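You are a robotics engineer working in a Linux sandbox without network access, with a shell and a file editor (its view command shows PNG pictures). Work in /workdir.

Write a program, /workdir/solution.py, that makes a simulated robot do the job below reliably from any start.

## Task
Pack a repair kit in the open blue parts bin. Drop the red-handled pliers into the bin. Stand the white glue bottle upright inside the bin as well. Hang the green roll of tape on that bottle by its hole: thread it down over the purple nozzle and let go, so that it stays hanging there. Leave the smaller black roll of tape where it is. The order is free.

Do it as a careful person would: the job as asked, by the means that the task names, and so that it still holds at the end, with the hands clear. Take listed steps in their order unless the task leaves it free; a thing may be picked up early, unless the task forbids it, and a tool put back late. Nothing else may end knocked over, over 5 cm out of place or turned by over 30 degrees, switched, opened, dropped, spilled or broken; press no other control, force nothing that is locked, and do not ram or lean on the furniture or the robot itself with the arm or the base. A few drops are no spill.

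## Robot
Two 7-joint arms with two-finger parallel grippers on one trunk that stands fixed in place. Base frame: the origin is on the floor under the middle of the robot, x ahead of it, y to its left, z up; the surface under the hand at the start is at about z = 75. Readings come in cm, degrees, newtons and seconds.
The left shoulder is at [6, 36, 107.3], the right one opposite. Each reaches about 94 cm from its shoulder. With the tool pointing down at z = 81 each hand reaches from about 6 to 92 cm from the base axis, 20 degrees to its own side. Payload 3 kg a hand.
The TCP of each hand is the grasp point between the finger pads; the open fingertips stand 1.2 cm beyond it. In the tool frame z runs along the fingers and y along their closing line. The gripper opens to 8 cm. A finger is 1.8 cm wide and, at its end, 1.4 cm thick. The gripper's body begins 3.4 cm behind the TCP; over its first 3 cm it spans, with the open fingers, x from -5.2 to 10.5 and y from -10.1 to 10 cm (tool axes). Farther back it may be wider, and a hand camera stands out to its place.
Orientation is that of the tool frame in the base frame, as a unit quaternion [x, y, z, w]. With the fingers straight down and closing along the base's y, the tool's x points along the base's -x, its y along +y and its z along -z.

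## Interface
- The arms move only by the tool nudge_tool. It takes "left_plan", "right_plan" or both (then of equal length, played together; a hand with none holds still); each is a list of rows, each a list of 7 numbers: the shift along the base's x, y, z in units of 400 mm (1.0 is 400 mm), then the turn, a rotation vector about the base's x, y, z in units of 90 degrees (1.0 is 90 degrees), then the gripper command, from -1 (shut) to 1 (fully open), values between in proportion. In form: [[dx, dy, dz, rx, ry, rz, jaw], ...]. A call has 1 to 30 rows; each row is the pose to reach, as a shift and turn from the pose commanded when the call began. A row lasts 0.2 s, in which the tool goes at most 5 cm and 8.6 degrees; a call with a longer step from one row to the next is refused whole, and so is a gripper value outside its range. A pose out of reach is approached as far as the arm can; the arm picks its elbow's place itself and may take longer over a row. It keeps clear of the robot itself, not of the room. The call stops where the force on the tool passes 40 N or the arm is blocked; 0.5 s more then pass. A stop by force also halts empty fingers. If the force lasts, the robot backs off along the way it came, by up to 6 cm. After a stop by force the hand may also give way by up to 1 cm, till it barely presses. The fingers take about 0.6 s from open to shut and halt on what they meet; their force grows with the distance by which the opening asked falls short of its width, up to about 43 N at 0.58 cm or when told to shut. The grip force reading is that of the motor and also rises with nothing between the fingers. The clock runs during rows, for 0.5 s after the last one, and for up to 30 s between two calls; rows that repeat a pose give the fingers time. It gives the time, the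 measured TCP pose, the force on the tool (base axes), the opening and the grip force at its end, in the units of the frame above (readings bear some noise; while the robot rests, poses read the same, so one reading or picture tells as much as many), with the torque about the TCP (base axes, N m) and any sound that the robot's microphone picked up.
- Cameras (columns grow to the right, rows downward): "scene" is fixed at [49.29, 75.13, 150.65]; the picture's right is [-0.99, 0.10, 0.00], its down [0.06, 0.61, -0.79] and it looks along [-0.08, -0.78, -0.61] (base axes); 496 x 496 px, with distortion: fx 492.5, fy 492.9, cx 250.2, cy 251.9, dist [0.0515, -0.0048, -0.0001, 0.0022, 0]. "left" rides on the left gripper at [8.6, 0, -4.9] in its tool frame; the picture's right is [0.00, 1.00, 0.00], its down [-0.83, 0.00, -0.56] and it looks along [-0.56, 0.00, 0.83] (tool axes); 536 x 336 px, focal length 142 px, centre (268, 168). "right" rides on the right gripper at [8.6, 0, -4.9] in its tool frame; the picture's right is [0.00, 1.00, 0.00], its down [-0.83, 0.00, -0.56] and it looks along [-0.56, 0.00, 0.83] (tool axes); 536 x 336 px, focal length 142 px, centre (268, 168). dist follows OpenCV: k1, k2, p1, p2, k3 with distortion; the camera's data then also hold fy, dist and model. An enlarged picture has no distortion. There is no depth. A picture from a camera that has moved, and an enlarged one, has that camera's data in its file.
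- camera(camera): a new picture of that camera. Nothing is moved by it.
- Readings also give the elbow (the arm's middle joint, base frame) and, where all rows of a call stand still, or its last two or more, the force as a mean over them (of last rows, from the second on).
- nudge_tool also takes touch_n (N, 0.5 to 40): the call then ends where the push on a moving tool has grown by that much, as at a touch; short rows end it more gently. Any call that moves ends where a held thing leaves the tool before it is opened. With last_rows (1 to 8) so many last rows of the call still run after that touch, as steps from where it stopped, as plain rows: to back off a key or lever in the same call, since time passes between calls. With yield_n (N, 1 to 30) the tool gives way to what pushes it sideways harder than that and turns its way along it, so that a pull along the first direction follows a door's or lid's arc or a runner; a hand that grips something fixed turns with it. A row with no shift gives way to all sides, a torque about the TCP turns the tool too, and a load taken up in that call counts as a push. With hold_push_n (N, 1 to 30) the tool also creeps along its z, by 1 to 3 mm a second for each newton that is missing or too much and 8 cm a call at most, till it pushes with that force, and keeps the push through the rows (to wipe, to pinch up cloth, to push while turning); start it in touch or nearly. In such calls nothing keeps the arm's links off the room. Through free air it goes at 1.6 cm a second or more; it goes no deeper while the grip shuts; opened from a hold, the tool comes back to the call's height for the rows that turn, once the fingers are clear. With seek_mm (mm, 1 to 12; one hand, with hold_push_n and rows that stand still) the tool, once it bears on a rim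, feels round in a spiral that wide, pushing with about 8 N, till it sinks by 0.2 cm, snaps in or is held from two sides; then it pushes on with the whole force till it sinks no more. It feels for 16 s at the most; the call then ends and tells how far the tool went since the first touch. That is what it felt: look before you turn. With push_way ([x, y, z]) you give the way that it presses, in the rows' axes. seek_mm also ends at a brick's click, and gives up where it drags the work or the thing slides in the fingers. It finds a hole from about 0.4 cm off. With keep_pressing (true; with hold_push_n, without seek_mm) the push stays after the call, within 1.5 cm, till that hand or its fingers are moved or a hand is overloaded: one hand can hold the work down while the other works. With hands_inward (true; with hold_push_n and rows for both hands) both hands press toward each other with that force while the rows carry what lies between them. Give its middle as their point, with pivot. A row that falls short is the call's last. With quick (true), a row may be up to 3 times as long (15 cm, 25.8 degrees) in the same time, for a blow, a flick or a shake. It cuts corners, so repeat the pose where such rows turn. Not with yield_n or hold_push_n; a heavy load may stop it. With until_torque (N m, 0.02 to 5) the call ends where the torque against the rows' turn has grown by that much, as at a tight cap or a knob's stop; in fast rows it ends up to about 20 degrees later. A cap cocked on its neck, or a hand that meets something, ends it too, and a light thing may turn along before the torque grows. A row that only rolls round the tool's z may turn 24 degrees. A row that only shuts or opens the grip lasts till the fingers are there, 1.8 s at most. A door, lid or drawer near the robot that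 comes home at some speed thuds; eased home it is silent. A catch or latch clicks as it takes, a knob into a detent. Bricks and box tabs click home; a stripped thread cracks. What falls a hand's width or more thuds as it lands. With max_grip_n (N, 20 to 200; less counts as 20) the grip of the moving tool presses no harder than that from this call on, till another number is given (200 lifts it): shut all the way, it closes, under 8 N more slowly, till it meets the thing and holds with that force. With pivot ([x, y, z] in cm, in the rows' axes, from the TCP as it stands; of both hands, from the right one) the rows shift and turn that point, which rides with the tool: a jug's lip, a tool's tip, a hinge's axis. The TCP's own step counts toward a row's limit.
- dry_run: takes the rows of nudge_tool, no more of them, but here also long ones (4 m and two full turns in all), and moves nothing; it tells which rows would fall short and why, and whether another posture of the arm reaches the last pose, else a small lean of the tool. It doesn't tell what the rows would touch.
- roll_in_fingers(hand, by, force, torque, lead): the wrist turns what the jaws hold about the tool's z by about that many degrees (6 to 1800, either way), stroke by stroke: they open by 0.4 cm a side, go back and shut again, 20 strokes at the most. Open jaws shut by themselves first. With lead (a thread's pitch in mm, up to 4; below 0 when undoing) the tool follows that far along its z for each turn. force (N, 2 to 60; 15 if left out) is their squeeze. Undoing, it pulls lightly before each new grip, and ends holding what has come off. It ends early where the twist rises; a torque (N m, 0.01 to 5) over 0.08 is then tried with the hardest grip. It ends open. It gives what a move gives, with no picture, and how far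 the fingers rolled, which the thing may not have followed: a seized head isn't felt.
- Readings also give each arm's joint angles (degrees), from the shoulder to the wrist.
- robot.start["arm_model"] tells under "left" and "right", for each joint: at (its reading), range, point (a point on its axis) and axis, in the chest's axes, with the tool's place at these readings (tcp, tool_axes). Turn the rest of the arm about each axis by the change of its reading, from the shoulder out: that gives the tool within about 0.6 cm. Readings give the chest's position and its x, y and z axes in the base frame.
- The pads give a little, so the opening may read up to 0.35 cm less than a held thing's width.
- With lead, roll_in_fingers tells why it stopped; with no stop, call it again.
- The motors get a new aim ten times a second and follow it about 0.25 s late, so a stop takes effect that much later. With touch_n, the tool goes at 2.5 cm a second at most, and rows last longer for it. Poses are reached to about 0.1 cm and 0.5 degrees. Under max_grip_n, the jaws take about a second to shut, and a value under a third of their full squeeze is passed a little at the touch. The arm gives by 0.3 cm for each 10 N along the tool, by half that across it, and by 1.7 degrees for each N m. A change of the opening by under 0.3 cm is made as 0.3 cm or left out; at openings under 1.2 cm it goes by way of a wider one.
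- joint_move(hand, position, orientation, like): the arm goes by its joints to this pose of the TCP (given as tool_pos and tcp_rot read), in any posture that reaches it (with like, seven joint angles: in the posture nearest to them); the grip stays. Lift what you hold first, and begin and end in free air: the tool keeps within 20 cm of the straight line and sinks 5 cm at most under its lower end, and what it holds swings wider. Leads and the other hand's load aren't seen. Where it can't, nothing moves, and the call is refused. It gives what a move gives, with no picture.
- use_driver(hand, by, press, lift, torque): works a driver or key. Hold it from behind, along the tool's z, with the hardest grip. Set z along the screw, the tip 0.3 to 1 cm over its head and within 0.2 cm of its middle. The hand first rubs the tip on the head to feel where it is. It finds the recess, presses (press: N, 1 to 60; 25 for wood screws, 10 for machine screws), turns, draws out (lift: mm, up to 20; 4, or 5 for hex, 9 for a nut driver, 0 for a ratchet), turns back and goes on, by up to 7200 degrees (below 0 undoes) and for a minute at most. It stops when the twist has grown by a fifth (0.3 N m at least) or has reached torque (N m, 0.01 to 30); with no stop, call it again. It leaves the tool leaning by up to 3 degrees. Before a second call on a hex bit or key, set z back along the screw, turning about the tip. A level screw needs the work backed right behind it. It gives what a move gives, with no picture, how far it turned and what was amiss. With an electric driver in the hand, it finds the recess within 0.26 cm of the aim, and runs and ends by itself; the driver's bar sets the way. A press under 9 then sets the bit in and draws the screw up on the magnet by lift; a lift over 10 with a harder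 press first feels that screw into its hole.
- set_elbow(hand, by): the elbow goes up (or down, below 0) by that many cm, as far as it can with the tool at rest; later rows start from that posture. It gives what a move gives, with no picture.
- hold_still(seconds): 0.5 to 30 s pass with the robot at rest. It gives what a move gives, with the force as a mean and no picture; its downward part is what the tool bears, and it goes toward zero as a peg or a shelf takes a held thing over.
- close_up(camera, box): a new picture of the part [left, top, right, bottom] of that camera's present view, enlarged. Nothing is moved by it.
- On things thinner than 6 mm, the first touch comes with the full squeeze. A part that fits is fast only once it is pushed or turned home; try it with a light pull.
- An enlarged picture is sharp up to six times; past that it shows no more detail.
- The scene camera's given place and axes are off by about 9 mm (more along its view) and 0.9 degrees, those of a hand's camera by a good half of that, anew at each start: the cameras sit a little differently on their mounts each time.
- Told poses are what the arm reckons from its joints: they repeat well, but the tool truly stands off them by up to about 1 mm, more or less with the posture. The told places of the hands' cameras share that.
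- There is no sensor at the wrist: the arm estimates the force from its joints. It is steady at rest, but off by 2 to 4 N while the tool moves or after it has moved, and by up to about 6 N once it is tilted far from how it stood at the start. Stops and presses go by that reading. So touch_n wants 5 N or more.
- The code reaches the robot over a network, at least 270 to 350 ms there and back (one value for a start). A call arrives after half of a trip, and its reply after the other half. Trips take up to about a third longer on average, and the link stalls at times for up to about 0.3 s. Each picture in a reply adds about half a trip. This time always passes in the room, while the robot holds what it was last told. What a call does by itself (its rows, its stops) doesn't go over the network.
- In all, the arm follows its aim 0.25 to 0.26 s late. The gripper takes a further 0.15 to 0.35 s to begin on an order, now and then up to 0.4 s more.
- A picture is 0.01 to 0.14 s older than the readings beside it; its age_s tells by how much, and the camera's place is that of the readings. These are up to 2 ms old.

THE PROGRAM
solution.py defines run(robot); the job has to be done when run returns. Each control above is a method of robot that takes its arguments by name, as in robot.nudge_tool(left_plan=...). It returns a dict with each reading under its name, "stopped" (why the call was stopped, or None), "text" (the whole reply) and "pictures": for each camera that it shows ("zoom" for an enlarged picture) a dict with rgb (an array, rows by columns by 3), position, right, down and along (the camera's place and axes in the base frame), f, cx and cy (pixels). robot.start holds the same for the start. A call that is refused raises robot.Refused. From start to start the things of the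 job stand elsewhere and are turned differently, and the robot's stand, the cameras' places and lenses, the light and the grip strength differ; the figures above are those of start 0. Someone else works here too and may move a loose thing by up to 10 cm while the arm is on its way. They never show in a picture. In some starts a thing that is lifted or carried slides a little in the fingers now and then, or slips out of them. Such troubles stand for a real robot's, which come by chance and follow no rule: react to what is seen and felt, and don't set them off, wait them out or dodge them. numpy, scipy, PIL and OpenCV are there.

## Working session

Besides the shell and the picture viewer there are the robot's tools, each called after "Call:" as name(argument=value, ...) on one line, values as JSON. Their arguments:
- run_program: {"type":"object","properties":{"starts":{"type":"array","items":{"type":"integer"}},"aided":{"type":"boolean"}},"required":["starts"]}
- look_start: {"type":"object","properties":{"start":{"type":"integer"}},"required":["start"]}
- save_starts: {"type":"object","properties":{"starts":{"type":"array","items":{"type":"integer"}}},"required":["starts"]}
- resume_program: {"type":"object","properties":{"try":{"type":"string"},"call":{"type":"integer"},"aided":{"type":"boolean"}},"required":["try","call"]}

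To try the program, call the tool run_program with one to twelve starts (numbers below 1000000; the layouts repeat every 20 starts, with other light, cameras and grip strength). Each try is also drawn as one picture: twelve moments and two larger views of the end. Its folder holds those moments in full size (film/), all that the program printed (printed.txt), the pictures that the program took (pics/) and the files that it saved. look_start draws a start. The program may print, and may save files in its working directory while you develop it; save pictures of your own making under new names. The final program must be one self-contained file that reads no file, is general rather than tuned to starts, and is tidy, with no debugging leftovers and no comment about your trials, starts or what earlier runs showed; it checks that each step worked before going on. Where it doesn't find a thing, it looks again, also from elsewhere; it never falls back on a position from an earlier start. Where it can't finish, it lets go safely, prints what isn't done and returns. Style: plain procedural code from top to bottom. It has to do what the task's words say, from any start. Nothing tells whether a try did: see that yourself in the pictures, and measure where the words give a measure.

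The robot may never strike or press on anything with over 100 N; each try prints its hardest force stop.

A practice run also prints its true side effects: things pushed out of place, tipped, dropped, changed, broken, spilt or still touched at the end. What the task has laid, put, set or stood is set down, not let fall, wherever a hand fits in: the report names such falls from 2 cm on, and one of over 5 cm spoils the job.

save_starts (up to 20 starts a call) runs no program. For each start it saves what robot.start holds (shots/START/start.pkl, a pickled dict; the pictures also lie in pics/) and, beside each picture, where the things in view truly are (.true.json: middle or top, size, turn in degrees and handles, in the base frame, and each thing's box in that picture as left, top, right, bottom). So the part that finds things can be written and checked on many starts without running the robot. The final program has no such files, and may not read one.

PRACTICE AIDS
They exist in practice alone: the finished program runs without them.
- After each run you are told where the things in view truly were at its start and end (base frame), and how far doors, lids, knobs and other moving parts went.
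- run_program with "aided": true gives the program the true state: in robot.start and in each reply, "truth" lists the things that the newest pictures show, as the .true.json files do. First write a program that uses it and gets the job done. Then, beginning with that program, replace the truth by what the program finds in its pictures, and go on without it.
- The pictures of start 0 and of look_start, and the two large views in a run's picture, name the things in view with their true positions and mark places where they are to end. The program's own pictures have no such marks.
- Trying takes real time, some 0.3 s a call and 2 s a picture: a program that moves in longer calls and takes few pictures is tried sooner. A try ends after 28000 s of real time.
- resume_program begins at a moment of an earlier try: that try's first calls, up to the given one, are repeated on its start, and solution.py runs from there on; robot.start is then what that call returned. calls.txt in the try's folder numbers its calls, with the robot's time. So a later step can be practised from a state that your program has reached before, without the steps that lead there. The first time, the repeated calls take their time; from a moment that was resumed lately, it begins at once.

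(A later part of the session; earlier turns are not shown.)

View /workdir/start0/pics/000_scene.png

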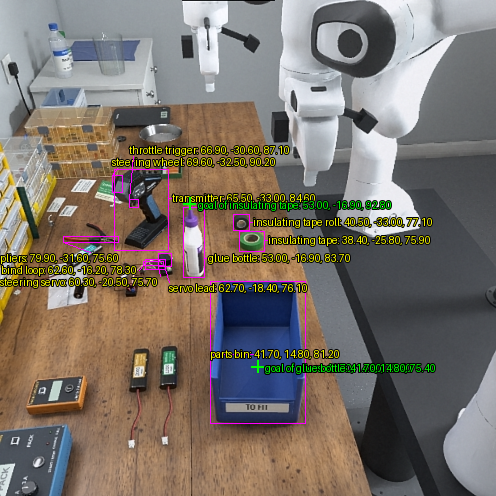

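Call:
run_program(starts=[2,3,4,5,6,7,8,9], aided=true)

```text
start 2: the program ran to its end; ended at 336 s after 228 calls; force stops 0; side effects: tape is still touched; picture: runs/008_start2/film.png
truly, at the start (base frame, cm): pliers middle [79.9, -26.6, 75.6], turned -90.0 degrees; parts bin top [40.4, 8.6, 75.4], turned 68.0 degrees; glue bottle middle [44.5, -20.4, 83.7], turned 162.0 degrees; insulating tape middle [30.8, -35.0, 75.9], turned -57.0 degrees; steering wheel middle [69.6, -27.5, 90.2], turned to -0.0 degrees (shut 0.0, open 35.0); transmitter middle [65.5, -28.0, 84.6], turned -121.0 degrees; insulating tape roll middle [40.5, -55.5, 77.1], turned -90.0 degrees; fresh cell middle [60.0, -59.1, 75.9], turned -90.0 degrees; steering servo middle [60.3, -15.5, 75.7], turned -68.0 degrees; top amber parts case right latch middle [82.5, -60.3, 91.1], turned to -0.0 degrees (shut 0.0, open 90.0); fresh cell middle [60.0, -61.0, 75.9], turned -90.0 degrees; card flap middle [76.9, -48.3, 76.8], turned to -0.0 degrees (shut -15.0, open 120.0); cell tray middle [60.0, -62.0, 75.9], turned -90.0 degrees; servo lead middle [62.7, -13.4, 76.1]; green label pack middle [58.5, 18.0, 75.8], turned -90.0 degrees; fresh cell middle [60.0, -62.9, 75.9], turned -90.0 degrees
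truly, at the end (base frame, cm): pliers middle [36.9, 8.8, 76.0], turned 80.0 degrees; parts bin top [40.4, 8.6, 75.4], turned 68.0 degrees; glue bottle middle [46.0, 9.6, 84.1], turned 159.0 degrees; insulating tape middle [39.3, 15.2, 103.8], turned 63.0 degrees; parts bin middle [40.4, 8.6, 81.2], turned 68.0 degrees; pliers handle middle [39.2, 11.8, 76.0], turned to -0.0 degrees (shut 0.0, open 19.0); green label pack middle [58.5, 18.0, 75.8], turned -90.0 degrees; green pack lead middle [58.4, 27.5, 75.3]; gold label pack middle [64.0, 18.0, 75.8], turned -90.0 degrees; green pack plug middle [58.8, 33.0, 75.3], turned 4.0 degrees; gold pack lead middle [63.9, 27.5, 75.3]; gold pack plug middle [64.3, 33.0, 75.3], turned 4.0 degrees; receiver middle [59.1, -11.7, 75.7], turned -78.0 degrees
truly, parts that move: steering wheel turns from 0 (shut) to 35 (open) degrees: -0 at the start, -0 to -0 on the way, -0 at the end; top amber parts case right latch turns from 0 (shut) to 90 (open) degrees: -0 at the start, -0 to -0 on the way, -0 at the end; card flap turns from -15 (shut) to 120 (open) degrees: -0 at the start, -0 to -0 on the way, -0 at the end; throttle trigger turns from 0 (shut) to 22 (open) degrees: 0 at the start, 0 to 0 on the way, 0 at the end; middle amber parts case right latch turns from 0 (shut) to 90 (open) degrees: -0 at the start, -0 to -0 on the way, -0 at the end; top amber parts case lid turns from 0 (shut) to 115 (open) degrees: -0 at the start, -0 to -0 on the way, -0 at the end; bottom amber parts case right latch turns from 0 (shut) to 90 (open) degrees: -0 at the start, -0 to -0 on the way, -0 at the end; upper clear parts case left latch turns from 0 (shut) to 90 (open) degrees: -0 at the start, -0 to -0 on the way, -0 at the end
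#118 tape: the bottle does not stay in place
#156 tape: the bottle does not stay in place
#192 tape: the bottle does not stay in place
#229 tape: the bottle does not stay in place
#229 Not done: the tape does not hang on the bottle

start 3: the program ran to its end; ended at 83 s after 71 calls; force stops 0; side effects: pliers is still touched; picture: runs/008_start3/film.png
truly, at the start (base frame, cm): pliers middle [79.9, -26.6, 75.6], turned -90.0 degrees; parts bin top [40.0, 31.5, 75.4], turned 15.0 degrees; glue bottle middle [52.6, -5.9, 83.7], turned -170.0 degrees; insulating tape middle [51.0, -15.3, 75.9], turned 20.0 degrees; throttle trigger middle [66.9, -25.6, 87.1], turned to 0.0 degrees (shut 0.0, open 22.0); transmitter middle [65.5, -28.0, 84.6], turned -121.0 degrees; insulating tape roll middle [40.5, -30.0, 77.1], turned -90.0 degrees; steering servo middle [60.3, -15.5, 75.7], turned -68.0 degrees; green pack lead middle [58.4, 27.5, 75.3]; green pack plug middle [58.8, 33.0, 75.3], turned 4.0 degrees; charger start key middle [76.9, 37.3, 80.0], slid to -0.0 (shut 0.0, open 0.2); gold pack lead middle [63.9, 27.5, 75.3]; gold pack plug middle [64.3, 33.0, 75.3], turned 4.0 degrees; charge current dial middle [76.9, 41.8, 80.6], turned to -0.0 degrees (shut -60.0, open 60.0); receiver middle [59.1, -11.7, 75.7], turned -78.0 degrees; green label pack middle [58.5, 18.0, 75.8], turned -90.0 degrees
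truly, at the end (base frame, cm): pliers middle [76.2, -34.3, 104.0], turned -146.0 degrees; parts bin top [40.0, 31.5, 75.4], turned 15.0 degrees; glue bottle middle [52.6, -5.9, 83.7], turned -170.0 degrees; insulating tape middle [51.0, -15.3, 75.9], turned 20.0 degrees; pliers handle middle [72.5, -34.8, 104.1], turned to -0.0 degrees (shut 0.0, open 19.0); throttle trim knob middle [65.6, -29.7, 92.9], turned to -0.0 degrees (shut -120.0, open 120.0); steering wheel middle [69.6, -27.5, 90.2], turned to -0.0 degrees (shut 0.0, open 35.0); throttle rate knob middle [64.4, -31.7, 91.9], turned to -0.0 degrees (shut -120.0, open 120.0); steering trim knob middle [63.9, -28.8, 92.9], turned to -0.0 degrees (shut -120.0, open 120.0); steering rate knob middle [62.8, -30.7, 91.9], turned to -0.0 degrees (shut -120.0, open 120.0); brake knob middle [61.6, -32.6, 90.9], turned to -0.0 degrees (shut -120.0, open 120.0); throttle trigger middle [66.9, -25.6, 87.1], turned to 0.0 degrees (shut 0.0, open 22.0); transmitter middle [65.5, -28.0, 84.6], turned -121.0 degrees; shock absorber middle [98.0, -25.1, 98.0], turned 4.0 degrees; upper clear parts case left latch middle [94.9, -36.8, 88.7], turned to -0.0 degrees (shut 0.0, open 90.0); shock absorber middle [97.4, -23.1, 98.0], turned 4.0 degrees
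truly, parts that move: throttle trigger turns from 0 (shut) to 22 (open) degrees: 0 at the start, 0 to 0 on the way, 0 at the end; charger start key slides from 0 (shut) to 2 (open) mm: -0 at the start, -0 to -0 on the way, -0 at the end; charge current dial turns from -60 (shut) to 60 (open) degrees: -0 at the start, -0 to -0 on the way, -0 at the end; top amber parts case right latch turns from 0 (shut) to 90 (open) degrees: -0 at the start, -0 to -0 on the way, -0 at the end; card flap turns from -15 (shut) to 120 (open) degrees: -0 at the start, -0 to -0 on the way, -0 at the end; middle amber parts case right latch turns from 0 (shut) to 90 (open) degrees: -0 at the start, -0 to -0 on the way, -0 at the end; steering wheel turns from 0 (shut) to 35 (open) degrees: -0 at the start, -0 to -0 on the way, -0 at the end; top amber parts case lid turns from 0 (shut) to 115 (open) degrees: -0 at the start, -0 to -0 on the way, -0 at the end
#25 pliers: the fingers met something beside the pliers
#48 pliers: there is no free way to the bin
#56 pliers: there is no free way to the bin
#64 pliers: there is no free way to the bin
#64 Not done: the pliers are not in the bin
#65 bottle: the bottle is not seen in the fingers
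#66 bottle: the bottle is not seen in the fingers
#67 bottle: the bottle is not seen in the fingers
#68 bottle: the bottle is not seen in the fingers
#68 Not done: the bottle does not stand in the bin
#69 tape: the tape is not seen in the fingers
#70 tape: the tape is not seen in the fingers
#71 tape: the tape is not seen in the fingers
#72 tape: the tape is not seen in the fingers
#72 Not done: the tape does not hang on the bottle

start 4: the program ran to its end; ended at 169 s after 93 calls; force stops 0; side effects: none; picture: runs/008_start4/film.png
truly, at the start (base frame, cm): pliers middle [79.9, -21.6, 75.6], turned -90.0 degrees; parts bin top [41.4, 21.1, 75.4], turned 48.0 degrees; glue bottle middle [43.9, -3.4, 83.7], turned 9.0 degrees; insulating tape middle [32.0, -13.8, 75.9], turned -148.0 degrees; steering wheel middle [69.6, -22.5, 90.2], turned to -0.0 degrees (shut 0.0, open 35.0); throttle trigger middle [66.9, -20.7, 87.1], turned to 0.0 degrees (shut 0.0, open 22.0); transmitter middle [65.5, -23.1, 84.6], turned -121.0 degrees; bind loop middle [62.6, -6.2, 78.3]; steering servo middle [60.3, -10.6, 75.7], turned -68.0 degrees; bind plug middle [60.8, -6.4, 76.7], turned -78.0 degrees; servo lead middle [62.7, -8.4, 76.1]; throttle lead middle [64.7, -5.5, 77.5]; insulating tape roll middle [40.5, -29.5, 77.1], turned -90.0 degrees; receiver middle [59.1, -6.7, 75.7], turned -78.0 degrees; switch box middle [65.8, -6.9, 75.4], turned -74.0 degrees; spare bind plug middle [69.9, -10.5, 75.1], turned 158.0 degrees
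truly, at the end (base frame, cm): pliers middle [38.9, 21.1, 76.0], turned 70.0 degrees; parts bin top [41.4, 21.1, 75.4], turned 48.0 degrees; glue bottle middle [47.5, 19.6, 84.1], turned -46.0 degrees; insulating tape middle [47.5, 19.7, 88.4], turned -169.0 degrees; green label pack middle [58.5, 23.0, 75.8], turned -90.0 degrees; parts bin middle [41.4, 21.1, 81.2], turned 48.0 degrees; gold label pack middle [64.0, 23.0, 75.8], turned -90.0 degrees; pliers handle middle [41.6, 23.6, 76.0], turned to -0.0 degrees (shut 0.0, open 19.0); green pack lead middle [58.5, 32.5, 75.3]; gold pack lead middle [64.0, 32.5, 75.3]; speed controller middle [67.5, -0.4, 75.6], turned -93.0 degrees; bind loop middle [62.6, -6.2, 78.3]; red motor wire middle [69.1, -1.0, 76.5]; pack checker middle [78.0, 27.5, 76.5], turned -90.0 degrees; throttle lead middle [64.7, -5.5, 77.5]; bind plug middle [60.8, -6.4, 76.7], turned -78.0 degrees
truly, parts that move: steering wheel turns from 0 (shut) to 35 (open) degrees: -0 at the start, -0 to -0 on the way, -0 at the end; throttle trigger turns from 0 (shut) to 22 (open) degrees: 0 at the start, 0 to 0 on the way, 0 at the end; top amber parts case right latch turns from 0 (shut) to 90 (open) degrees: -0 at the start, -0 to -0 on the way, -0 at the end; middle amber parts case right latch turns from 0 (shut) to 90 (open) degrees: -0 at the start, -0 to -0 on the way, -0 at the end; top amber parts case lid turns from 0 (shut) to 115 (open) degrees: -0 at the start, -0 to -0 on the way, -0 at the end; upper clear parts case left latch turns from 0 (shut) to 90 (open) degrees: -0 at the start, -0 to -0 on the way, -0 at the end; pliers handle turns from 0 (shut) to 19 (open) degrees: -0 at the start, -0 to -0 on the way, -0 at the end; lower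 clear parts case left latch turns from 0 (shut) to 90 (open) degrees: -0 at the start, -0 to -0 on the way, -0 at the end

start 5: the program ran to its end; ended at 251 s after 152 calls; force stops 0; side effects: glue tipped; tape is still touched; picture: runs/008_start5/film.png
truly, at the start (base frame, cm): pliers middle [74.9, -26.6, 75.6], turned -90.0 degrees; parts bin top [38.7, 19.9, 75.4], turned -89.0 degrees; glue bottle middle [47.1, -30.3, 83.7], turned -109.0 degrees; insulating tape middle [47.1, -41.3, 75.9], turned 52.0 degrees; steering rate knob middle [57.8, -30.7, 91.9], turned to -0.0 degrees (shut -120.0, open 120.0); brake knob middle [56.6, -32.6, 90.9], turned to -0.0 degrees (shut -120.0, open 120.0); steering trim knob middle [58.9, -28.8, 92.9], turned to -0.0 degrees (shut -120.0, open 120.0); throttle trim knob middle [60.6, -29.7, 92.9], turned to -0.0 degrees (shut -120.0, open 120.0); steering wheel middle [64.6, -27.5, 90.2], turned to -0.0 degrees (shut 0.0, open 35.0); transmitter middle [60.5, -28.0, 84.6], turned -121.0 degrees; 34 mm spur gear middle [92.0, 10.2, 97.7], turned -89.0 degrees; micro servo middle [92.1, 15.9, 97.9], turned -91.0 degrees; micro servo middle [92.2, 9.9, 93.7], turned -86.0 degrees; left cabinet top row third drawer middle [95.8, 10.0, 98.5], slid to 0.0 (shut 0.0, open 10.5); 36 mm spur gear middle [92.1, 4.2, 93.5], turned -89.0 degrees; left cabinet top row second drawer middle [95.7, 16.0, 98.5], slid to 0.0 (shut 0.0, open 10.5)
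truly, at the end (base frame, cm): pliers middle [41.5, 22.1, 76.0], turned -64.0 degrees; parts bin top [38.7, 19.9, 75.4], turned -89.0 degrees; glue bottle middle [39.2, -7.3, 77.1], turned 31.0 degrees; insulating tape middle [42.1, -12.0, 104.2], turned 55.0 degrees; steering trim knob middle [58.9, -28.8, 92.9], turned to -0.0 degrees (shut -120.0, open 120.0); steering rate knob middle [57.8, -30.7, 91.9], turned to -0.0 degrees (shut -120.0, open 120.0); throttle trim knob middle [60.6, -29.7, 92.9], turned to -0.0 degrees (shut -120.0, open 120.0); brake knob middle [56.6, -32.6, 90.9], turned to -0.0 degrees (shut -120.0, open 120.0); bind loop middle [57.6, -11.2, 78.3]; steering wheel middle [64.6, -27.5, 90.2], turned to -0.0 degrees (shut 0.0, open 35.0); transmitter middle [60.5, -28.0, 84.6], turned -121.0 degrees; bind plug middle [55.8, -11.3, 76.7], turned -78.0 degrees; throttle plug middle [55.9, -11.9, 76.7], turned -78.0 degrees; receiver middle [54.1, -11.7, 75.7], turned -78.0 degrees; steering servo middle [55.3, -15.5, 75.7], turned -68.0 degrees; throttle lead middle [59.7, -10.5, 77.5]
truly, parts that move: steering rate knob turns from -120 (shut) to 120 (open) degrees: -0 at the start, -0 to -0 on the way, -0 at the end; brake knob turns from -120 (shut) to 120 (open) degrees: -0 at the start, -0 to -0 on the way, -0 at the end; steering trim knob turns from -120 (shut) to 120 (open) degrees: -0 at the start, -0 to -0 on the way, -0 at the end; throttle trim knob turns from -120 (shut) to 120 (open) degrees: -0 at the start, -0 to -0 on the way, -0 at the end; steering wheel turns from 0 (shut) to 35 (open) degrees: -0 at the start, -0 to -0 on the way, -0 at the end; left cabinet top row third drawer slides from 0 (shut) to 105 (open) mm: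 0 at the start, 0 to 0 on the way, 0 at the end; left cabinet top row second drawer slides from 0 (shut) to 105 (open) mm: 0 at the start, 0 to 0 on the way, 0 at the end; top amber parts case right latch turns from 0 (shut) to 90 (open) degrees: -0 at the start, -0 to -0 on the way, -0 at the end
#53 bottle: stopped in row 6 (right hand): the held thing left the tool; the commanded pose is now the measured on
#69 bottle: stopped in row 16 (right hand): the held thing left the tool; the commanded pose is now the measured o
#79 bottle: the fingers met something beside the bottle
#91 bottle: the fingers met something beside the bottle
#91 Not done: the bottle does not stand in the bin
#105 tape: stopped in row 4 (right hand): the held thing left the tool; the commanded pose is now the measured one
#129 tape: the tape caught on the cap
#140 tape: the tape caught on the cap
#151 tape: the tape caught on the cap
#151 Not done: the tape does not hang on the bottle

start 6: the program ran to its end; ended at 163 s after 92 calls; force stops 0; side effects: none; picture: runs/008_start6/film.png
truly, at the start (base frame, cm): pliers middle [74.9, -21.6, 75.6], turned -90.0 degrees; parts bin top [36.9, 5.6, 75.4], turned 173.0 degrees; glue bottle middle [45.9, -18.9, 83.7], turned 123.0 degrees; insulating tape middle [41.1, -33.1, 75.9], turned 33.0 degrees; brake knob middle [56.6, -27.6, 90.9], turned to -0.0 degrees (shut -120.0, open 120.0); steering wheel middle [64.6, -22.5, 90.2], turned to -0.0 degrees (shut 0.0, open 35.0); transmitter middle [60.5, -23.0, 84.6], turned -121.0 degrees; throttle trigger middle [61.9, -20.6, 87.1], turned to 0.0 degrees (shut 0.0, open 22.0); parts bin middle [36.9, 5.6, 81.2], turned 173.0 degrees; bind loop middle [57.6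, -6.2, 78.3]; throttle lead middle [59.7, -5.5, 77.5]; red motor wire middle [64.1, -0.9, 76.5]; green label pack middle [53.5, 23.0, 75.8], turned -90.0 degrees; bind plug middle [55.8, -6.3, 76.7], turned -78.0 degrees; speed controller middle [62.5, -0.4, 75.6], turned -93.0 degrees; gold label pack middle [59.0, 23.0, 75.8], turned -90.0 degrees
truly, at the end (base frame, cm): pliers middle [35.8, 8.4, 76.0], turned 18.0 degrees; parts bin top [36.9, 5.6, 75.4], turned 173.0 degrees; glue bottle middle [39.2, -0.9, 84.1], turned 55.0 degrees; insulating tape middle [39.2, -0.9, 88.4], turned 44.0 degrees; parts bin middle [36.9, 5.6, 81.2], turned 173.0 degrees; pliers handle middle [39.5, 7.9, 76.0], turned to -0.0 degrees (shut 0.0, open 19.0); bind loop middle [57.6, -6.2, 78.3]; bind plug middle [55.8, -6.3, 76.7], turned -78.0 degrees; throttle lead middle [59.7, -5.5, 77.5]; receiver middle [54.1, -6.7, 75.7], turned -78.0 degrees; steering trim knob middle [58.9, -23.8, 92.9], turned to -0.0 degrees (shut -120.0, open 120.0); servo lead middle [57.7, -8.4, 76.1]; speed controller middle [62.5, -0.4, 75.6], turned -93.0 degrees; red motor wire middle [64.1, -0.9, 76.5]; throttle trigger middle [61.9, -20.6, 87.1], turned to 0.0 degrees (shut 0.0, open 22.0); steering servo middle [55.3, -10.5, 75.7], turned -68.0 degrees
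truly, parts that move: brake knob turns from -120 (shut) to 120 (open) degrees: -0 at the start, -0 to -0 on the way, -0 at the end; steering wheel turns from 0 (shut) to 35 (open) degrees: -0 at the start, -0 to -0 on the way, -0 at the end; throttle trigger turns from 0 (shut) to 22 (open) degrees: 0 at the start, 0 to 0 on the way, 0 at the end; top amber parts case right latch turns from 0 (shut) to 90 (open) degrees: -0 at the start, -0 to -0 on the way, -0 at the end; middle amber parts case right latch turns from 0 (shut) to 90 (open) degrees: -0 at the start, -0 to -0 on the way, -0 at the end; top amber parts case lid turns from 0 (shut) to 115 (open) degrees: -0 at the start, -0 to -0 on the way, -0 at the end; upper clear parts case left latch turns from 0 (shut) to 90 (open) degrees: -0 at the start, -0 to -0 on the way, -0 at the end; right cabinet top row last drawer slides from 0 (shut) to 105 (open) mm: 0 at the start, 0 to 0 on the way, 0 at the end

start 7: the program ran to its end; ended at 320 s after 183 calls; force stops 0; side effects: glue is still touched; picture: runs/008_start7/film.png
truly, at the start (base frame, cm): pliers middle [79.9, -31.6, 75.6], turned -90.0 degrees; parts bin top [41.8, 15.2, 75.4], turned 139.0 degrees; glue bottle middle [52.7, -31.5, 83.7], turned -65.0 degrees; insulating tape middle [49.7, -42.8, 75.9], turned 125.0 degrees; steering wheel middle [69.6, -32.5, 90.2], turned to -0.0 degrees (shut 0.0, open 35.0); transmitter middle [65.5, -33.0, 84.6], turned -121.0 degrees; parts bin middle [41.8, 15.2, 81.2], turned 139.0 degrees; insulating tape roll middle [40.5, -47.5, 77.1], turned -90.0 degrees; green label pack middle [58.5, 13.0, 75.8], turned -90.0 degrees; steering servo middle [60.3, -20.5,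 75.7], turned -68.0 degrees; servo lead middle [62.7, -18.4, 76.1]; receiver middle [59.1, -16.7, 75.7], turned -78.0 degrees; gold label pack middle [64.0, 13.0, 75.8], turned -90.0 degrees; throttle lead middle [64.7, -15.5, 77.5]; green pack lead middle [58.4, 22.5, 75.3]; speed controller middle [67.5, -10.4, 75.6], turned -93.0 degrees
truly, at the end (base frame, cm): pliers middle [41.8, 18.2, 76.0], turned -21.0 degrees; parts bin top [41.8, 15.2, 75.4], turned 139.0 degrees; glue bottle middle [47.2, 21.8, 99.1], turned -34.0 degrees; insulating tape middle [49.7, -42.8, 75.9], turned 125.0 degrees; parts bin middle [41.8, 15.2, 81.2], turned 139.0 degrees; pliers handle middle [44.4, 15.5, 76.0], turned to -0.0 degrees (shut 0.0, open 19.0); green pack lead middle [58.4, 22.5, 75.3]; green pack plug middle [58.8, 28.0, 75.3], turned 4.0 degrees; green label pack middle [58.5, 13.0, 75.8], turned -90.0 degrees; gold pack lead middle [63.9, 22.5, 75.3]; gold pack plug middle [64.3, 28.0, 75.3], turned 4.0 degrees; gold label pack middle [64.0, 13.0, 75.8], turned -90.0 degrees; load test key middle [75.7, 17.5, 77.8], slid to -0.0 (shut 0.0, open 0.2); charger start key middle [76.9, 32.3, 80.0], slid to -0.0 (shut 0.0, open 0.2); charge current dial middle [76.9, 36.8, 80.6], turned to -0.0 degrees (shut -60.0, open 60.0); pack checker middle [78.0, 17.5, 76.5], turned -90.0 degrees
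truly, parts that move: steering wheel turns from 0 (shut) to 35 (open) degrees: -0 at the start, -0 to -0 on the way, -0 at the end; throttle trigger turns from 0 (shut) to 22 (open) degrees: 0 at the start, 0 to 0 on the way, 0 at the end; card flap turns from -15 (shut) to 120 (open) degrees: -0 at the start, -0 to -0 on the way, -0 at the end; top amber parts case right latch turns from 0 (shut) to 90 (open) degrees: -0 at the start, -0 to -0 on the way, -0 at the end; middle amber parts case right latch turns from 0 (shut) to 90 (open) degrees: -0 at the start, -0 to -0 on the way, -0 at the end; top amber parts case lid turns from 0 (shut) to 115 (open) degrees: -0 at the start, -0 to -0 on the way, -0 at the end; bottom amber parts case right latch turns from 0 (shut) to 90 (open) degrees: -0 at the start, -0 to -0 on the way, -0 at the end; upper clear parts case right latch turns from 0 (shut) to 90 (open) degrees: -0 at the start, -0 to -0 on the way, -0 at the end
#84 bottle: the bin does not stay in place
#116 bottle: the bin does not stay in place
#148 bottle: the bin does not stay in place
#180 bottle: the bin does not stay in place
#180 Not done: the bottle does not stand in the bin
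#181 tape: the tape is not seen in the fingers
#182 tape: the tape is not seen in the fingers
#183 tape: the tape is not seen in the fingers
#184 tape: the tape is not seen in the fingers
#184 Not done: the tape does not hang on the bottle

start 8: the program ran to its end; ended at 204 s after 112 calls; force stops 0; side effects: none; picture: runs/008_start8/film.png
truly, at the start (base frame, cm): pliers middle [84.9, -21.6, 75.6], turned -90.0 degrees; parts bin top [43.5, 13.5, 75.4], turned -25.0 degrees; glue bottle middle [42.3, -8.6, 83.7], turned 179.0 degrees; insulating tape middle [50.9, -20.6, 75.9], turned 18.0 degrees; steering wheel middle [74.6, -22.5, 90.2], turned to -0.0 degrees (shut 0.0, open 35.0); transmitter middle [70.5, -23.0, 84.6], turned -121.0 degrees; parts bin middle [43.5, 13.5, 81.2], turned -25.0 degrees; green label pack middle [63.5, 23.0, 75.8], turned -90.0 degrees; bind loop middle [67.6, -6.2, 78.3]; gold label pack middle [69.0, 23.0, 75.8], turned -90.0 degrees; throttle lead middle [69.7, -5.5, 77.5]; insulating tape roll middle [39.0, -34.0, 77.1], turned -90.0 degrees; receiver middle [64.1, -6.7, 75.7], turned -78.0 degrees; speed controller middle [72.5, -0.4, 75.6], turned -93.0 degrees; red motor wire middle [74.1, -0.9, 76.5]; controller power lead middle [74.5, -2.0, 76.2]
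truly, at the end (base frame, cm): pliers middle [44.0, 10.2, 76.0], turned 146.0 degrees; parts bin top [43.4, 13.5, 75.4], turned -25.0 degrees; glue bottle middle [45.7, 18.2, 84.1], turned -161.0 degrees; insulating tape middle [45.7, 18.3, 88.4], turned 40.0 degrees; parts bin middle [43.4, 13.5, 81.2], turned -25.0 degrees; green label pack middle [63.5, 23.0, 75.8], turned -90.0 degrees; pliers handle middle [42.2, 13.4, 76.0], turned to -0.0 degrees (shut 0.0, open 19.0); gold label pack middle [69.0, 23.0, 75.8], turned -90.0 degrees; green pack lead middle [63.4, 32.5, 75.3]; gold pack lead middle [68.9, 32.5, 75.3]; green pack plug middle [63.8, 38.0, 75.3], turned 4.0 degrees; gold pack plug middle [69.3, 38.0, 75.3], turned 4.0 degrees; load test key middle [80.7, 27.5, 77.8], slid to -0.0 (shut 0.0, open 0.2); bind loop middle [67.6, -6.2, 78.3]; speed controller middle [72.3, -1.1, 75.6], turned -87.0 degrees; red motor wire middle [74.0, -1.5, 76.5]
truly, parts that move: steering wheel turns from 0 (shut) to 35 (open) degrees: -0 at the start, -0 to -0 on the way, -0 at the end; top amber parts case right latch turns from 0 (shut) to 90 (open) degrees: -0 at the start, -0 to -0 on the way, -0 at the end; card flap turns from -15 (shut) to 120 (open) degrees: -0 at the start, -0 to -0 on the way, -0 at the end; middle amber parts case right latch turns from 0 (shut) to 90 (open) degrees: -0 at the start, -0 to -0 on the way, -0 at the end; upper clear parts case left latch turns from 0 (shut) to 90 (open) degrees: -0 at the start, -0 to -0 on the way, -0 at the end; pliers handle turns from 0 (shut) to 19 (open) degrees: -0 at the start, -0 to -0 on the way, -0 at the end; lower clear parts case left latch turns from 0 (shut) to 90 (open) degrees: -0 at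 the start, -0 to -0 on the way, -0 at the end; throttle trim knob turns from -120 (shut) to 120 (open) degrees: -0 at the start, -0 to -0 on the way, -0 at the end
#34 pliers: stopped in row 22 (right hand): the held thing left the tool; the commanded pose is now the measured o

start 9: the program ran to its end; ended at 169 s after 92 calls; force stops 0; side effects: none; picture: runs/008_start9/film.png
truly, at the start (base frame, cm): pliers middle [79.9, -31.6, 75.6], turned -90.0 degrees; parts bin top [40.9, 13.7, 75.4], turned 22.0 degrees; glue bottle middle [42.8, -15.6, 83.7], turned 21.0 degrees; insulating tape middle [33.6, -35.6, 75.9], turned 109.0 degrees; parts bin middle [40.9, 13.7, 81.2], turned 22.0 degrees; green label pack middle [58.5, 13.0, 75.8], turned -90.0 degrees; gold label pack middle [64.0, 13.0, 75.8], turned -90.0 degrees; green pack lead middle [58.5, 22.5, 75.3]; steering wheel middle [69.6, -32.5, 90.2], turned to -0.0 degrees (shut 0.0, open 35.0); throttle trigger middle [66.9, -30.7, 87.1], turned to 0.0 degrees (shut 0.0, open 22.0); transmitter middle [65.5, -33.1, 84.6], turned -121.0 degrees; receiver middle [59.1, -16.7, 75.7], turned -78.0 degrees; throttle lead middle [64.7, -15.5, 77.5]; gold pack lead middle [64.0, 22.5, 75.3]; green pack plug middle [58.8, 28.0, 75.3], turned 4.0 degrees
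truly, at the end (base frame, cm): pliers middle [38.5, 15.2, 76.0], turned 44.0 degrees; parts bin top [40.9, 13.7, 75.4], turned 22.0 degrees; glue bottle middle [45.8, 9.6, 84.1], turned 92.0 degrees; insulating tape middle [45.9, 9.6, 88.4], turned 129.0 degrees; parts bin middle [40.9, 13.7, 81.2], turned 22.0 degrees; green label pack middle [58.5, 13.0, 75.8], turned -90.0 degrees; gold label pack middle [64.0, 13.0, 75.8], turned -90.0 degrees; green pack lead middle [58.5, 22.5, 75.3]; pliers handle middle [42.1, 16.3, 76.0], turned to -0.0 degrees (shut 0.0, open 19.0); gold pack lead middle [64.0, 22.5, 75.3]; green pack plug middle [58.8, 28.0, 75.3], turned 4.0 degrees; gold pack plug middle [64.3, 28.0, 75.3], turned 4.0 degrees; load test key middle [75.7, 17.5, 77.8], slid to -0.0 (shut 0.0, open 0.2); pack checker middle [78.0, 17.5, 76.5], turned -90.0 degrees; speed controller middle [67.5, -10.4, 75.6], turned -93.0 degrees; red motor wire middle [69.1, -11.0, 76.5]
truly, parts that move: steering wheel turns from 0 (shut) to 35 (open) degrees: -0 at the start, -0 to -0 on the way, -0 at the end; throttle trigger turns from 0 (shut) to 22 (open) degrees: 0 at the start, 0 to 0 on the way, 0 at the end; card flap turns from -15 (shut) to 120 (open) degrees: -0 at the start, -0 to -0 on the way, -0 at the end; top amber parts case right latch turns from 0 (shut) to 90 (open) degrees: -0 at the start, -0 to -0 on the way, -0 at the end; middle amber parts case right latch turns from 0 (shut) to 90 (open) degrees: -0 at the start, -0 to -0 on the way, -0 at the end; upper clear parts case right latch turns from 0 (shut) to 90 (open) degrees: -0 at the start, -0 to -0 on the way, -0 at the end; top amber parts case lid turns from 0 (shut) to 115 (open) degrees: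 -0 at the start, -0 to -0 on the way, -0 at the end; right cabinet top row last drawer slides from 0 (shut) to 105 (open) mm: 0 at the start, 0 to 0 on the way, 0 at the end
```

```bash
cd /workdir && python3 dev/sh.py 008_start5 36 110 | cut -c1-190; cat dev/pics.py
```

```text
36 nud drop_p/back_o/go  t72 [ 41.1  18.5 105. ] [-28   0   0] w2.60 Fz0
37 nud look_i/locate/travel  t74 [ 46.9  18.3 105. ] [-10   0   0] w8.01 Fz0
38 cam look_i/locate/measur  T:pliers[41.5 22.1 76. ] y-64 t0
39 clo look_i/close_  bin=[38.56, 19.9, 75.0]t0
40 nud pick_u/locate/travel  t79 [ 55.6 -31.9 105. ] [-10   0   0] w8.01 Fz0
43 dry pick_u/come_n/reacha  bottle=[47.06, -30.27, 88.9]t0
44 nud pick_u/come_n/travel  t83 [ 47.  -30.1 105. ] [30  0  0] w8.01 Fz-1
45 nud pick_u/come_n/go  t85 [ 47.1 -30.3  95.5] [30  0  0] w8.01 Fz-2
48 nud pick_u/go  t88 [ 47.1 -30.2  94. ] [30  0  0] w8.01 Fz-1 bottle=[47.15, -30.22, 88.9]t0
49 nud pick_u/go  t90 [ 47.2 -30.2  89.5] [30  0  0] w8.01 Fz-0
50 nud pick_u/set_ja  t92 [ 47.2 -30.2  89.5] [30  0  0] w2.90 Fz-0
51 nud pick_u/back_o/go  t94 [ 47.1 -30.3  95.5] [30  0  0] w2.90 Fz-3 bottle=[47.15, -30.22, 88.9]t0 held=[0.01, 0.04, 0.61]
52 nud pick_u/back_o/go  t96 [ 46.9 -30.2 104.8] [30  0  0] w0.00 Fz-1 STOP ng left the tool; the commanded pose is now the measured one heard: thud PRINT ['bottle: stopped in row 6 (right h
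53 nud pick_u/locate/travel  t98 [ 54.6 -25.9 105.1] [30  0  0] w7.94 Fz1
56 dry pick_u/come_n/reacha  bottle=[47.02, -30.37, 88.9]t0
57 nud pick_u/come_n/travel  t102 [ 47.1 -30.4 105. ] [30  0  0] w7.94 Fz1
58 nud pick_u/come_n/go  t104 [ 46.9 -30.3  95.5] [30  0  0] w7.94 Fz0
61 nud pick_u/go  t106 [ 47.  -30.3  94.1] [30  0  0] w7.94 Fz0 bottle=[47.08, -30.32, 88.9]t0
62 nud pick_u/go  t109 [ 47.2 -30.3  89.4] [30  0  0] w7.94 Fz-0
63 nud pick_u/set_ja  t112 [ 47.2 -30.3  89.5] [30  0  0] w2.88 Fz-0
64 nud pick_u/back_o/go  t113 [ 47.  -30.5  95.5] [30  0  0] w2.88 Fz-4 bottle=[47.08, -30.32, 88.9]t0 held=[0.07, 0.03, 0.55]
65 nud pick_u/back_o/go  t116 [ 47.1 -30.3 105. ] [30  0  0] w2.88 Fz-4
66 clo stand_/measur/close_  T:bottle[ 47.  -30.4  99.3] y-105 t1
68 nud stand_/come_n/travel  t121 [ 34.8  10.  105. ] [97  0  0] w0.00 Fz-1 STOP ng left the tool; the commanded pose is now the measured one heard: thud PRINT ['bottle: stopped in row 16 (r
69 nud pick_u/locate/travel  t124 [ 45.6 -21.8 105. ] [100   0   0] w7.96 Fz0
70 cam pick_u/locate/measur  T:bottle[39.2 -7.3 77.1] y31 t90
72 dry pick_u/come_n/reacha  bottle=[41.89, -11.93, 77.1]t90
73 nud pick_u/come_n/travel  t128 [ 41.9 -11.9 105.1] [50 12  0] w7.96 Fz0
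74 nud pick_u/come_n/go  t132 [ 42.7 -11.   83.5] [50 12  0] w7.96 Fz1
77 nud pick_u/go  t134 [ 42.5 -11.2  82.1] [50 12  0] w7.96 Fz-1 bottle=[41.88, -11.91, 77.1]t90
78 nud pick_u/go  t136 [ 42.3 -11.5  80.5] [50 12  0] w7.99 Fz-1 STOP ose now lies on the row's line, as far along as the tool got PRINT ['bottle: the fingers met something beside the bottle
79 nud back_o/go  t138 [ 42.7 -11.   83.6] [50 12  0] w7.96 Fz-1
80 nud back_o/go  t141 [ 41.9 -11.9 105. ] [50 12  0] w7.96 Fz1
81 nud pick_u/locate/travel  t143 [ 47.5  -5.3 105. ] [50  0  0] w7.96 Fz-1
84 dry pick_u/come_n/reacha  bottle=[41.88, -11.92, 77.1]t90
85 nud pick_u/come_n/travel  t146 [ 41.9 -12.  105. ] [50 12  0] w7.96 Fz-0
86 nud pick_u/come_n/go  t149 [ 42.6 -10.9  83.6] [50 12  0] w7.96 Fz0
89 nud pick_u/go  t152 [ 42.5 -11.2  82.1] [50 12  0] w7.96 Fz0 bottle=[41.88, -11.94, 77.1]t90
90 nud pick_u/go  t154 [ 42.3 -11.5  80.5] [50 12  0] w7.96 Fz2 STOP ose now lies on the row's line, as far along as the tool got PRINT ['bottle: the fingers met something beside the bottle'
91 nud back_o/go  t156 [ 42.6 -10.9  83.5] [50 12  0] w7.96 Fz-1
92 nud back_o/go  t159 [ 41.9 -11.9 105. ] [50 12  0] w7.96 Fz-1
93 nud pick_u/locate/travel  t161 [ 52.5 -34.7 105. ] [50  0  0] w7.96 Fz-0
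96 dry pick_u/come_n/reacha  tape=[47.05, -41.26, 75.95]t0
97 nud pick_u/come_n/travel  t166 [ 47.  -41.2 105. ] [10 12  0] w7.96 Fz-0
98 nud pick_u/come_n/go  t169 [ 47.8 -41.2  80.5] [10 12  0] w7.96 Fz0
101 nud pick_u/go  t172 [ 47.7 -41.1  79. ] [10 12  0] w7.96 Fz1 tape=[47.09, -41.24, 75.95]t0
102 nud pick_u/go  t174 [ 47.  -41.2  76.5] [10 12  0] w7.96 Fz1
103 nud pick_u/set_ja  t176 [ 47.  -41.2  76.5] [10 12  0] w6.01 Fz1
104 nud pick_u/back_o/go  t177 [ 47.9 -41.1  80.5] [10 12  0] w4.99 Fz-1 held=[-0.15, -0.01, 0.49] STOP ng left the tool; the commanded pose is now the measured one PRINT ['tape: stopped in 
105 nud back_o/go  t181 [ 47.  -41.2 105. ] [10 12  0] w0.00 Fz-1
106 nud pick_u/locate/travel  t182 [ 55.6 -39.8 105. ] [10  0  0] w8.01 Fz1
107 cam pick_u/locate/measur  T:tape[ 47.4 -41.4  75.9] y54 t0
109 dry pick_u/come_n/reacha  tape=[47.32, -41.35, 75.95]t0
110 nud pick_u/come_n/travel  t186 [ 47.3 -41.3 105. ] [10 12  0] w8.01 Fz1
import sys; sys.path.insert(0,'/workdir/dev')
from u import *
import glob
run=glob.glob(f'/workdir/runs/{sys.argv[1]}')[0]; a,b=int(sys.argv[2]),int(sys.argv[3])
L=pickle.load(open(run+'/log.pkl','rb')); ims=[]
for i,(n,kw,r) in enumerate(L):
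    if a<=i<=b:
        for c,p in (r.get('pictures') or {}).items():
            im=cv2.resize(np.ascontiguousarray(p['rgb'][:,:,::-1]),(536,336)); cv2.putText(im,f'{i}',(5,25),0,.9,(0,255,255),2); ims.append(im)
n=int(sys.argv[4]) if len(sys.argv)>4 else 4
cv2.imwrite('/tmp/a.png',tile(ims,n,(1500//n,940//n) if n>2 else None))
```

```bash
cd /workdir && python3 dev/sh.py 008_start2 70 100 | cut -c1-170; echo; python3 dev/sh.py 008_start7 48 64 | cut -c1-170; echo;  python3 dev/sh.py 008_start3 14 56 | cut -c1-230; echo; python3 dev/sh.py 008_start8 24 52 | cut -c1-170
```

```text
70 nud pick_u/come_n/go  t130 [ 32.8 -34.7  80. ] [10 30  0] w8.00 Fz0
73 nud pick_u/go  t133 [ 32.  -34.7  78.8] [10 30  0] w8.00 Fz2 tape=[30.85, -34.93, 75.95]t0
74 nud pick_u/go  t135 [ 30.9 -34.9  76.6] [10 30  0] w8.00 Fz2
75 nud pick_u/set_ja  t137 [ 30.9 -34.9  76.5] [10 30  0] w6.08 Fz2
76 nud pick_u/back_o/go  t139 [ 32.8 -34.7  80. ] [10 30  0] w6.08 Fz-3 held=[-0.24, -0.01, 0.54]
77 nud pick_u/back_o/go  t142 [ 30.9 -35.  105. ] [10 30  0] w6.08 Fz1
78 clo hang_t/measur/close_  T:tape[ 30.8 -35.  104.3] y-57 t0
79 dry hang_t/come_n/reacha  held=[-0.27, 0.04, 0.54]
80 nud hang_t/come_n/travel  t148 [ 46.1   9.6 105. ] [70 29  1] w6.08 Fz0
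81 nud hang_t/come_n/go  t149 [ 46.1   9.7 104.8] [70 29  0] w6.08 Fz0
82 cam hang_t/come_n/measur  T:tape[ 46.1   9.6 104.2] y3 t1
84 nud hang_t/come_n/back_o  t151 [ 46.2   9.6 104.8] [70 29  0] w6.08 Fz0 bottle=[46.45, 10.36, 77.5]t90
85 nud hang_t/come_n/back_o  t153 [ 46.1   9.6 105. ] [70 29  1] w6.08 Fz0
86 nud hang_t/come_n/locate  t157 [ 43.5  18.4 105.1] [110   0   0] w6.08 Fz1
87 cam hang_t/come_n/locate  T:tape[ 43.4  18.6 104.5] y40 t30
89 dry hang_t/come_n/reacha  bottle=[46.04, 9.62, 89.3]t0
90 nud hang_t/come_n/travel  t162 [ 46.    9.7 105. ] [70 29  1] w6.08 Fz0
91 nud hang_t/come_n/go  t163 [ 46.1   9.6 104.9] [70 29  1] w6.08 Fz0
92 cam hang_t/come_n/measur  T:tape[ 46.    9.5 104.3] y3 t1
94 nud hang_t/come_n/back_o  t166 [ 46.2   9.7 105. ] [70 29  0] w6.08 Fz-0 bottle=[46.65, 10.37, 77.5]t90
95 nud hang_t/come_n/locate  t170 [ 43.7  18.4 105. ] [110   0   0] w6.08 Fz-1
96 cam hang_t/come_n/locate  T:tape[ 43.6  18.6 104.4] y40 t30
98 dry hang_t/come_n/reacha  bottle=[46.04, 9.62, 89.3]t0
99 nud hang_t/come_n/travel  t175 [ 46.    9.7 105. ] [70 29  1] w6.08 Fz1
100 nud hang_t/come_n/go  t176 [ 46.1   9.6 104.8] [70 30  0] w6.08 Fz-0

48 nud pick_u/go  t89 [ 52.8 -31.4  89.5] [20  0  0] w7.95 Fz1
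49 nud pick_u/set_ja  t91 [ 52.8 -31.4  89.5] [20  0  0] w2.90 Fz1
50 nud pick_u/back_o/go  t93 [ 52.8 -31.4  95.5] [20  0  0] w2.90 Fz-3 bottle=[52.86, -31.36, 88.9]t0 held=[-0.03, -0.0, 0.62]
51 nud pick_u/back_o/go  t95 [ 52.8 -31.4 105. ] [20  0  0] w2.90 Fz-4
52 clo stand_/measur/close_  T:bottle[ 52.7 -31.5  99.2] y-65 t1
54 nud stand_/come_n/travel  t101 [ 41.5  10.4 105. ] [119   0   0] w2.90 Fz-1
55 nud stand_/come_n/go  t103 [ 41.6  10.3 103.9] [121   0   0] w2.90 Fz-1
56 cam stand_/come_n/measur  T:bottle[41.7 10.2 98.1] y36 t0
57 nud stand_/come_n/back_o  t105 [ 41.5  10.4 103.9] [120   1   0] w2.90 Fz-1 bin=[40.97, 16.19, 75.0]t0
58 nud stand_/come_n/back_o  t106 [ 41.5  10.3 105.1] [120   0   0] w2.90 Fz-4
59 nud stand_/come_n/locate  t110 [ 46.5  22.8 105. ] [50  0  0] w2.90 Fz-2
60 cam stand_/come_n/locate  T:bottle[46.4 22.7 99.1] y-34 t0
61 dry stand_/come_n/reacha  bin=[40.92, 14.24, 75.0]t0
62 nud stand_/come_n/travel  t115 [ 41.4  19.1 105. ] [120   0   0] w2.90 Fz-3
63 nud stand_/come_n/go  t117 [ 41.3  19.2 103.9] [121   0   0] w2.90 Fz-2
64 cam stand_/come_n/measur  T:bottle[41.4 19.1 98.1] y36 t0

14 nud pick_u/locate/travel  t31 [ 81.  -36.5 105. ] [-80   1   0] w2.62 Fz0 bin=[40.05, 31.28, 75.0]t0 bottle=[52.65, -5.88, 88.9]t0 tape=[50.96, -15.33, 75.95]t0 pliers=[76.07, -25.9, 75.6]t0
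17 dry pick_u/come_n/reacha  pliers=[75.85, -26.17, 75.6]t0 SHORT row 8, 9, 10, 11, 12, 13, 14, 15, 16, 17, 18, 19, 20, 21, 22, 23, 24 (row 8: joint 7 at its end (1 is at the shoulder); 
19 nud pick_u/come_n/travel  t35 [ 79.2 -22.8 105. ] [-58  10   0] w2.62 Fz0
20 nud pick_u/come_n/go  t39 [ 80.1 -33.   80.3] [-58  21   0] w2.62 Fz-0
23 nud pick_u/go  t42 [ 79.6 -32.6  78.9] [-59  21   0] w2.62 Fz0 pliers=[75.8, -26.11, 75.6]t0
24 nud pick_u/go  t44 [ 79.3 -32.1  77.5] [-59  21   0] w2.59 Fz2 STOP ose now lies on the row's line, as far along as the tool got PRINT ['pliers: the fingers met something beside the pliers']
25 nud back_o/go  t45 [ 79.9 -33.   80.3] [-58  21   0] w2.62 Fz-1
26 nud back_o/go  t49 [ 79.3 -22.8 104.9] [-58  10   0] w2.62 Fz-1
27 nud pick_u/locate/travel  t51 [ 80.8 -36.6 105.1] [-80   0   0] w2.62 Fz-0
28 cam pick_u/locate/measur  T:pliers[ 80.4 -34.3  75.6] y-148 t0
30 dry pick_u/come_n/reacha  pliers=[78.76, -30.95, 75.6]t0
31 nud pick_u/come_n/travel  t55 [ 76.8 -34.8 105.1] [-60  14   0] w2.62 Fz-0
32 nud pick_u/come_n/go  t58 [ 81.5 -35.7  80.3] [-61  14   0] w2.62 Fz0
35 nud pick_u/go  t61 [ 81.3 -35.5  78.8] [-62  14   0] w2.62 Fz0 pliers=[78.92, -30.94, 75.6]t0
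36 nud pick_u/go  t63 [ 81.1 -34.8  76.5] [-62  14   0] w2.62 Fz1
37 nud pick_u/set_ja  t65 [ 81.1 -34.9  76.5] [-62  14   0] w0.89 Fz0
38 nud pick_u/back_o/go  t66 [ 81.5 -35.8  80.5] [-61  14   0] w0.89 Fz-2 held=[4.12, -0.08, 1.93]
39 nud pick_u/back_o/go  t70 [ 76.9 -34.9 105. ] [-61  14   0] w0.89 Fz-2
40 dry drop_p/come_n/reacha  SHORT row 8, 9, 10, 11, 12, 13, 14, 15, 16, 17, 18, 19, 20, 21, 22, 23, 24 (row 8: joint 7 at its end (1 is at the shoulder);  T:pliers[ 76.2 -34.3 104. ] y-147 t0
41 dry drop_p/come_n/reacha  SHORT row 7, 8, 9, 10, 11, 12, 13, 14, 15, 16, 17, 18, 19, 20, 21, 22, 23, 24 (row 7: joint 7 at its end (1 is at the shoulder
42 dry drop_p/come_n/reacha  SHORT row 8, 9, 10, 11, 12, 13, 14, 15, 16, 17, 18, 19, 20, 21, 22, 23, 24 (row 8: joint 7 at its end (1 is at the shoulder); 
43 dry drop_p/come_n/reacha  SHORT row 8, 9, 10, 11, 12, 13, 14, 15, 16, 17, 18, 19, 20, 21, 22, 23, 24 (row 8: joint 7 at its end (1 is at the shoulder); 
44 dry drop_p/come_n/reacha  SHORT row 7, 8, 9, 10, 11, 12, 13, 14, 15, 16, 17, 18, 19, 20, 21, 22, 23, 24 (row 7: joint 7 at its end (1 is at the shoulder
45 dry drop_p/come_n/reacha  SHORT row 8, 9, 10, 11, 12, 13, 14, 15, 16, 17, 18, 19, 20, 21, 22, 23, 24 (row 8: joint 7 at its end (1 is at the shoulder); 
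46 dry drop_p/come_n/reacha  SHORT row 8, 9, 10, 11, 12, 13, 14, 15, 16, 17, 18, 19, 20, 21, 22, 23, 24 (row 8: joint 7 at its end (1 is at the shoulder); 
47 dry drop_p/come_n/reacha  SHORT row 8, 9, 10, 11, 12, 13, 14, 15, 16, 17, 18, 19, 20, 21, 22, 23, 24 (row 8: joint 7 at its end (1 is at the shoulder);  PRINT ['pliers: there is no free way to the bin']
48 dry drop_p/come_n/reacha  SHORT row 8, 9, 10, 11, 12, 13, 14, 15, 16, 17, 18, 19, 20, 21, 22, 23, 24 (row 8: joint 7 at its end (1 is at the shoulder); 
49 dry drop_p/come_n/reacha  SHORT row 7, 8, 9, 10, 11, 12, 13, 14, 15, 16, 17, 18, 19, 20, 21, 22, 23, 24 (row 7: joint 7 at its end (1 is at the shoulder
50 dry drop_p/come_n/reacha  SHORT row 8, 9, 10, 11, 12, 13, 14, 15, 16, 17, 18, 19, 20, 21, 22, 23, 24 (row 8: joint 7 at its end (1 is at the shoulder); 
51 dry drop_p/come_n/reacha  SHORT row 8, 9, 10, 11, 12, 13, 14, 15, 16, 17, 18, 19, 20, 21, 22, 23, 24 (row 8: joint 7 at its end (1 is at the shoulder); 
52 dry drop_p/come_n/reacha  SHORT row 7, 8, 9, 10, 11, 12, 13, 14, 15, 16, 17, 18, 19, 20, 21, 22, 23, 24 (row 7: joint 7 at its end (1 is at the shoulder
53 dry drop_p/come_n/reacha  SHORT row 8, 9, 10, 11, 12, 13, 14, 15, 16, 17, 18, 19, 20, 21, 22, 23, 24 (row 8: joint 7 at its end (1 is at the shoulder); 
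54 dry drop_p/come_n/reacha  SHORT row 8, 9, 10, 11, 12, 13, 14, 15, 16, 17, 18, 19, 20, 21, 22, 23, 24 (row 8: joint 7 at its end (1 is at the shoulder); 
55 dry drop_p/come_n/reacha  SHORT row 8, 9, 10, 11, 12, 13, 14, 15, 16, 17, 18, 19, 20, 21, 22, 23, 24 (row 8: joint 7 at its end (1 is at the shoulder);  PRINT ['pliers: there is no free way to the bin']
56 dry drop_p/come_n/reacha  SHORT row 8, 9, 10, 11, 12, 13, 14, 15, 16, 17, 18, 19, 20, 21, 22, 23, 24 (row 8: joint 7 at its end (1 is at the shoulder); 

24 nud pick_u/come_n/go  t46 [ 82.6 -26.8  80.4] [107 -28  -9] w2.59 Fz2
27 nud pick_u/go  t49 [ 82.7 -26.9  79.1] [104 -28  -8] w2.59 Fz2 pliers=[81.25, -21.8, 75.6]t0
28 nud pick_u/go  t51 [ 82.8 -25.6  76.9] [104 -28  -8] w2.59 Fz1
29 nud pick_u/set_ja  t53 [ 82.9 -25.6  77. ] [104 -28  -8] w0.86 Fz3
30 nud pick_u/back_o/go  t54 [ 82.5 -26.9  80.3] [106 -28  -8] w0.86 Fz1 held=[-2.95, 1.1, 3.03]
31 nud pick_u/back_o/go  t58 [ 82.5 -34.  105. ] [107   0   0] w0.86 Fz-2
32 dry drop_p/come_n/reacha  T:pliers[ 85.3 -31.5 102.4] y-104 t28
33 nud drop_p/come_n/travel  t64 [ 46.1  11.4 105. ] [176   9   0] w0.00 Fz-1 STOP ng left the tool; the commanded pose is now the measured one heard: thud, thud, thud PR
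34 nud pick_u/locate/travel  t67 [ 76.6 -20.9 105. ] [160   0   0] w2.59 Fz-0
35 cam pick_u/locate/measur  T:pliers[74.1  1.9 75.6] y90 t0
37 dry pick_u/come_n/reacha  pliers=[78.15, 1.15, 75.6]t0
38 nud pick_u/come_n/travel  t72 [ 69.8   2.2 105. ] [159   0   0] w2.59 Fz-0
39 nud pick_u/come_n/go  t75 [69.8  2.2 80.3] [158   0   0] w2.59 Fz-0
42 nud pick_u/go  t78 [70.   2.4 78.8] [158   0   0] w2.59 Fz-0 pliers=[78.24, 1.26, 75.6]t0
43 nud pick_u/go  t80 [69.8  2.4 76.3] [159   0   0] w2.59 Fz-1
44 nud pick_u/set_ja  t82 [69.8  2.4 76.3] [159   0   0] w0.94 Fz-1
45 nud pick_u/back_o/go  t84 [69.8  2.2 80.3] [158   0   0] w0.94 Fz-1 held=[8.24, -1.98, 0.74]
46 nud pick_u/back_o/go  t87 [ 69.8   2.2 105. ] [158   0   0] w0.94 Fz-2
47 dry drop_p/come_n/reacha  T:pliers[ 74.1   1.5 104.2] y86 t0
48 nud drop_p/come_n/travel  t91 [ 41.5   6.9 105. ] [-140    0    0] w0.94 Fz-2
49 nud drop_p/come_n/go  t93 [41.4  6.8 95.6] [-140    0    0] w0.94 Fz-2
50 cam drop_p/come_n/measur  T:pliers[44.  10.3 94.8] y148 t0
51 nud drop_p/go  t98 [41.3  6.8 86.6] [-142    0    0] w0.94 Fz-0 bin=[43.4, 13.49, 75.0]t0
52 nud drop_p/set_ja  t100 [41.3  6.8 86.6] [-142    0    0] w2.63 Fz0 heard: thud
```

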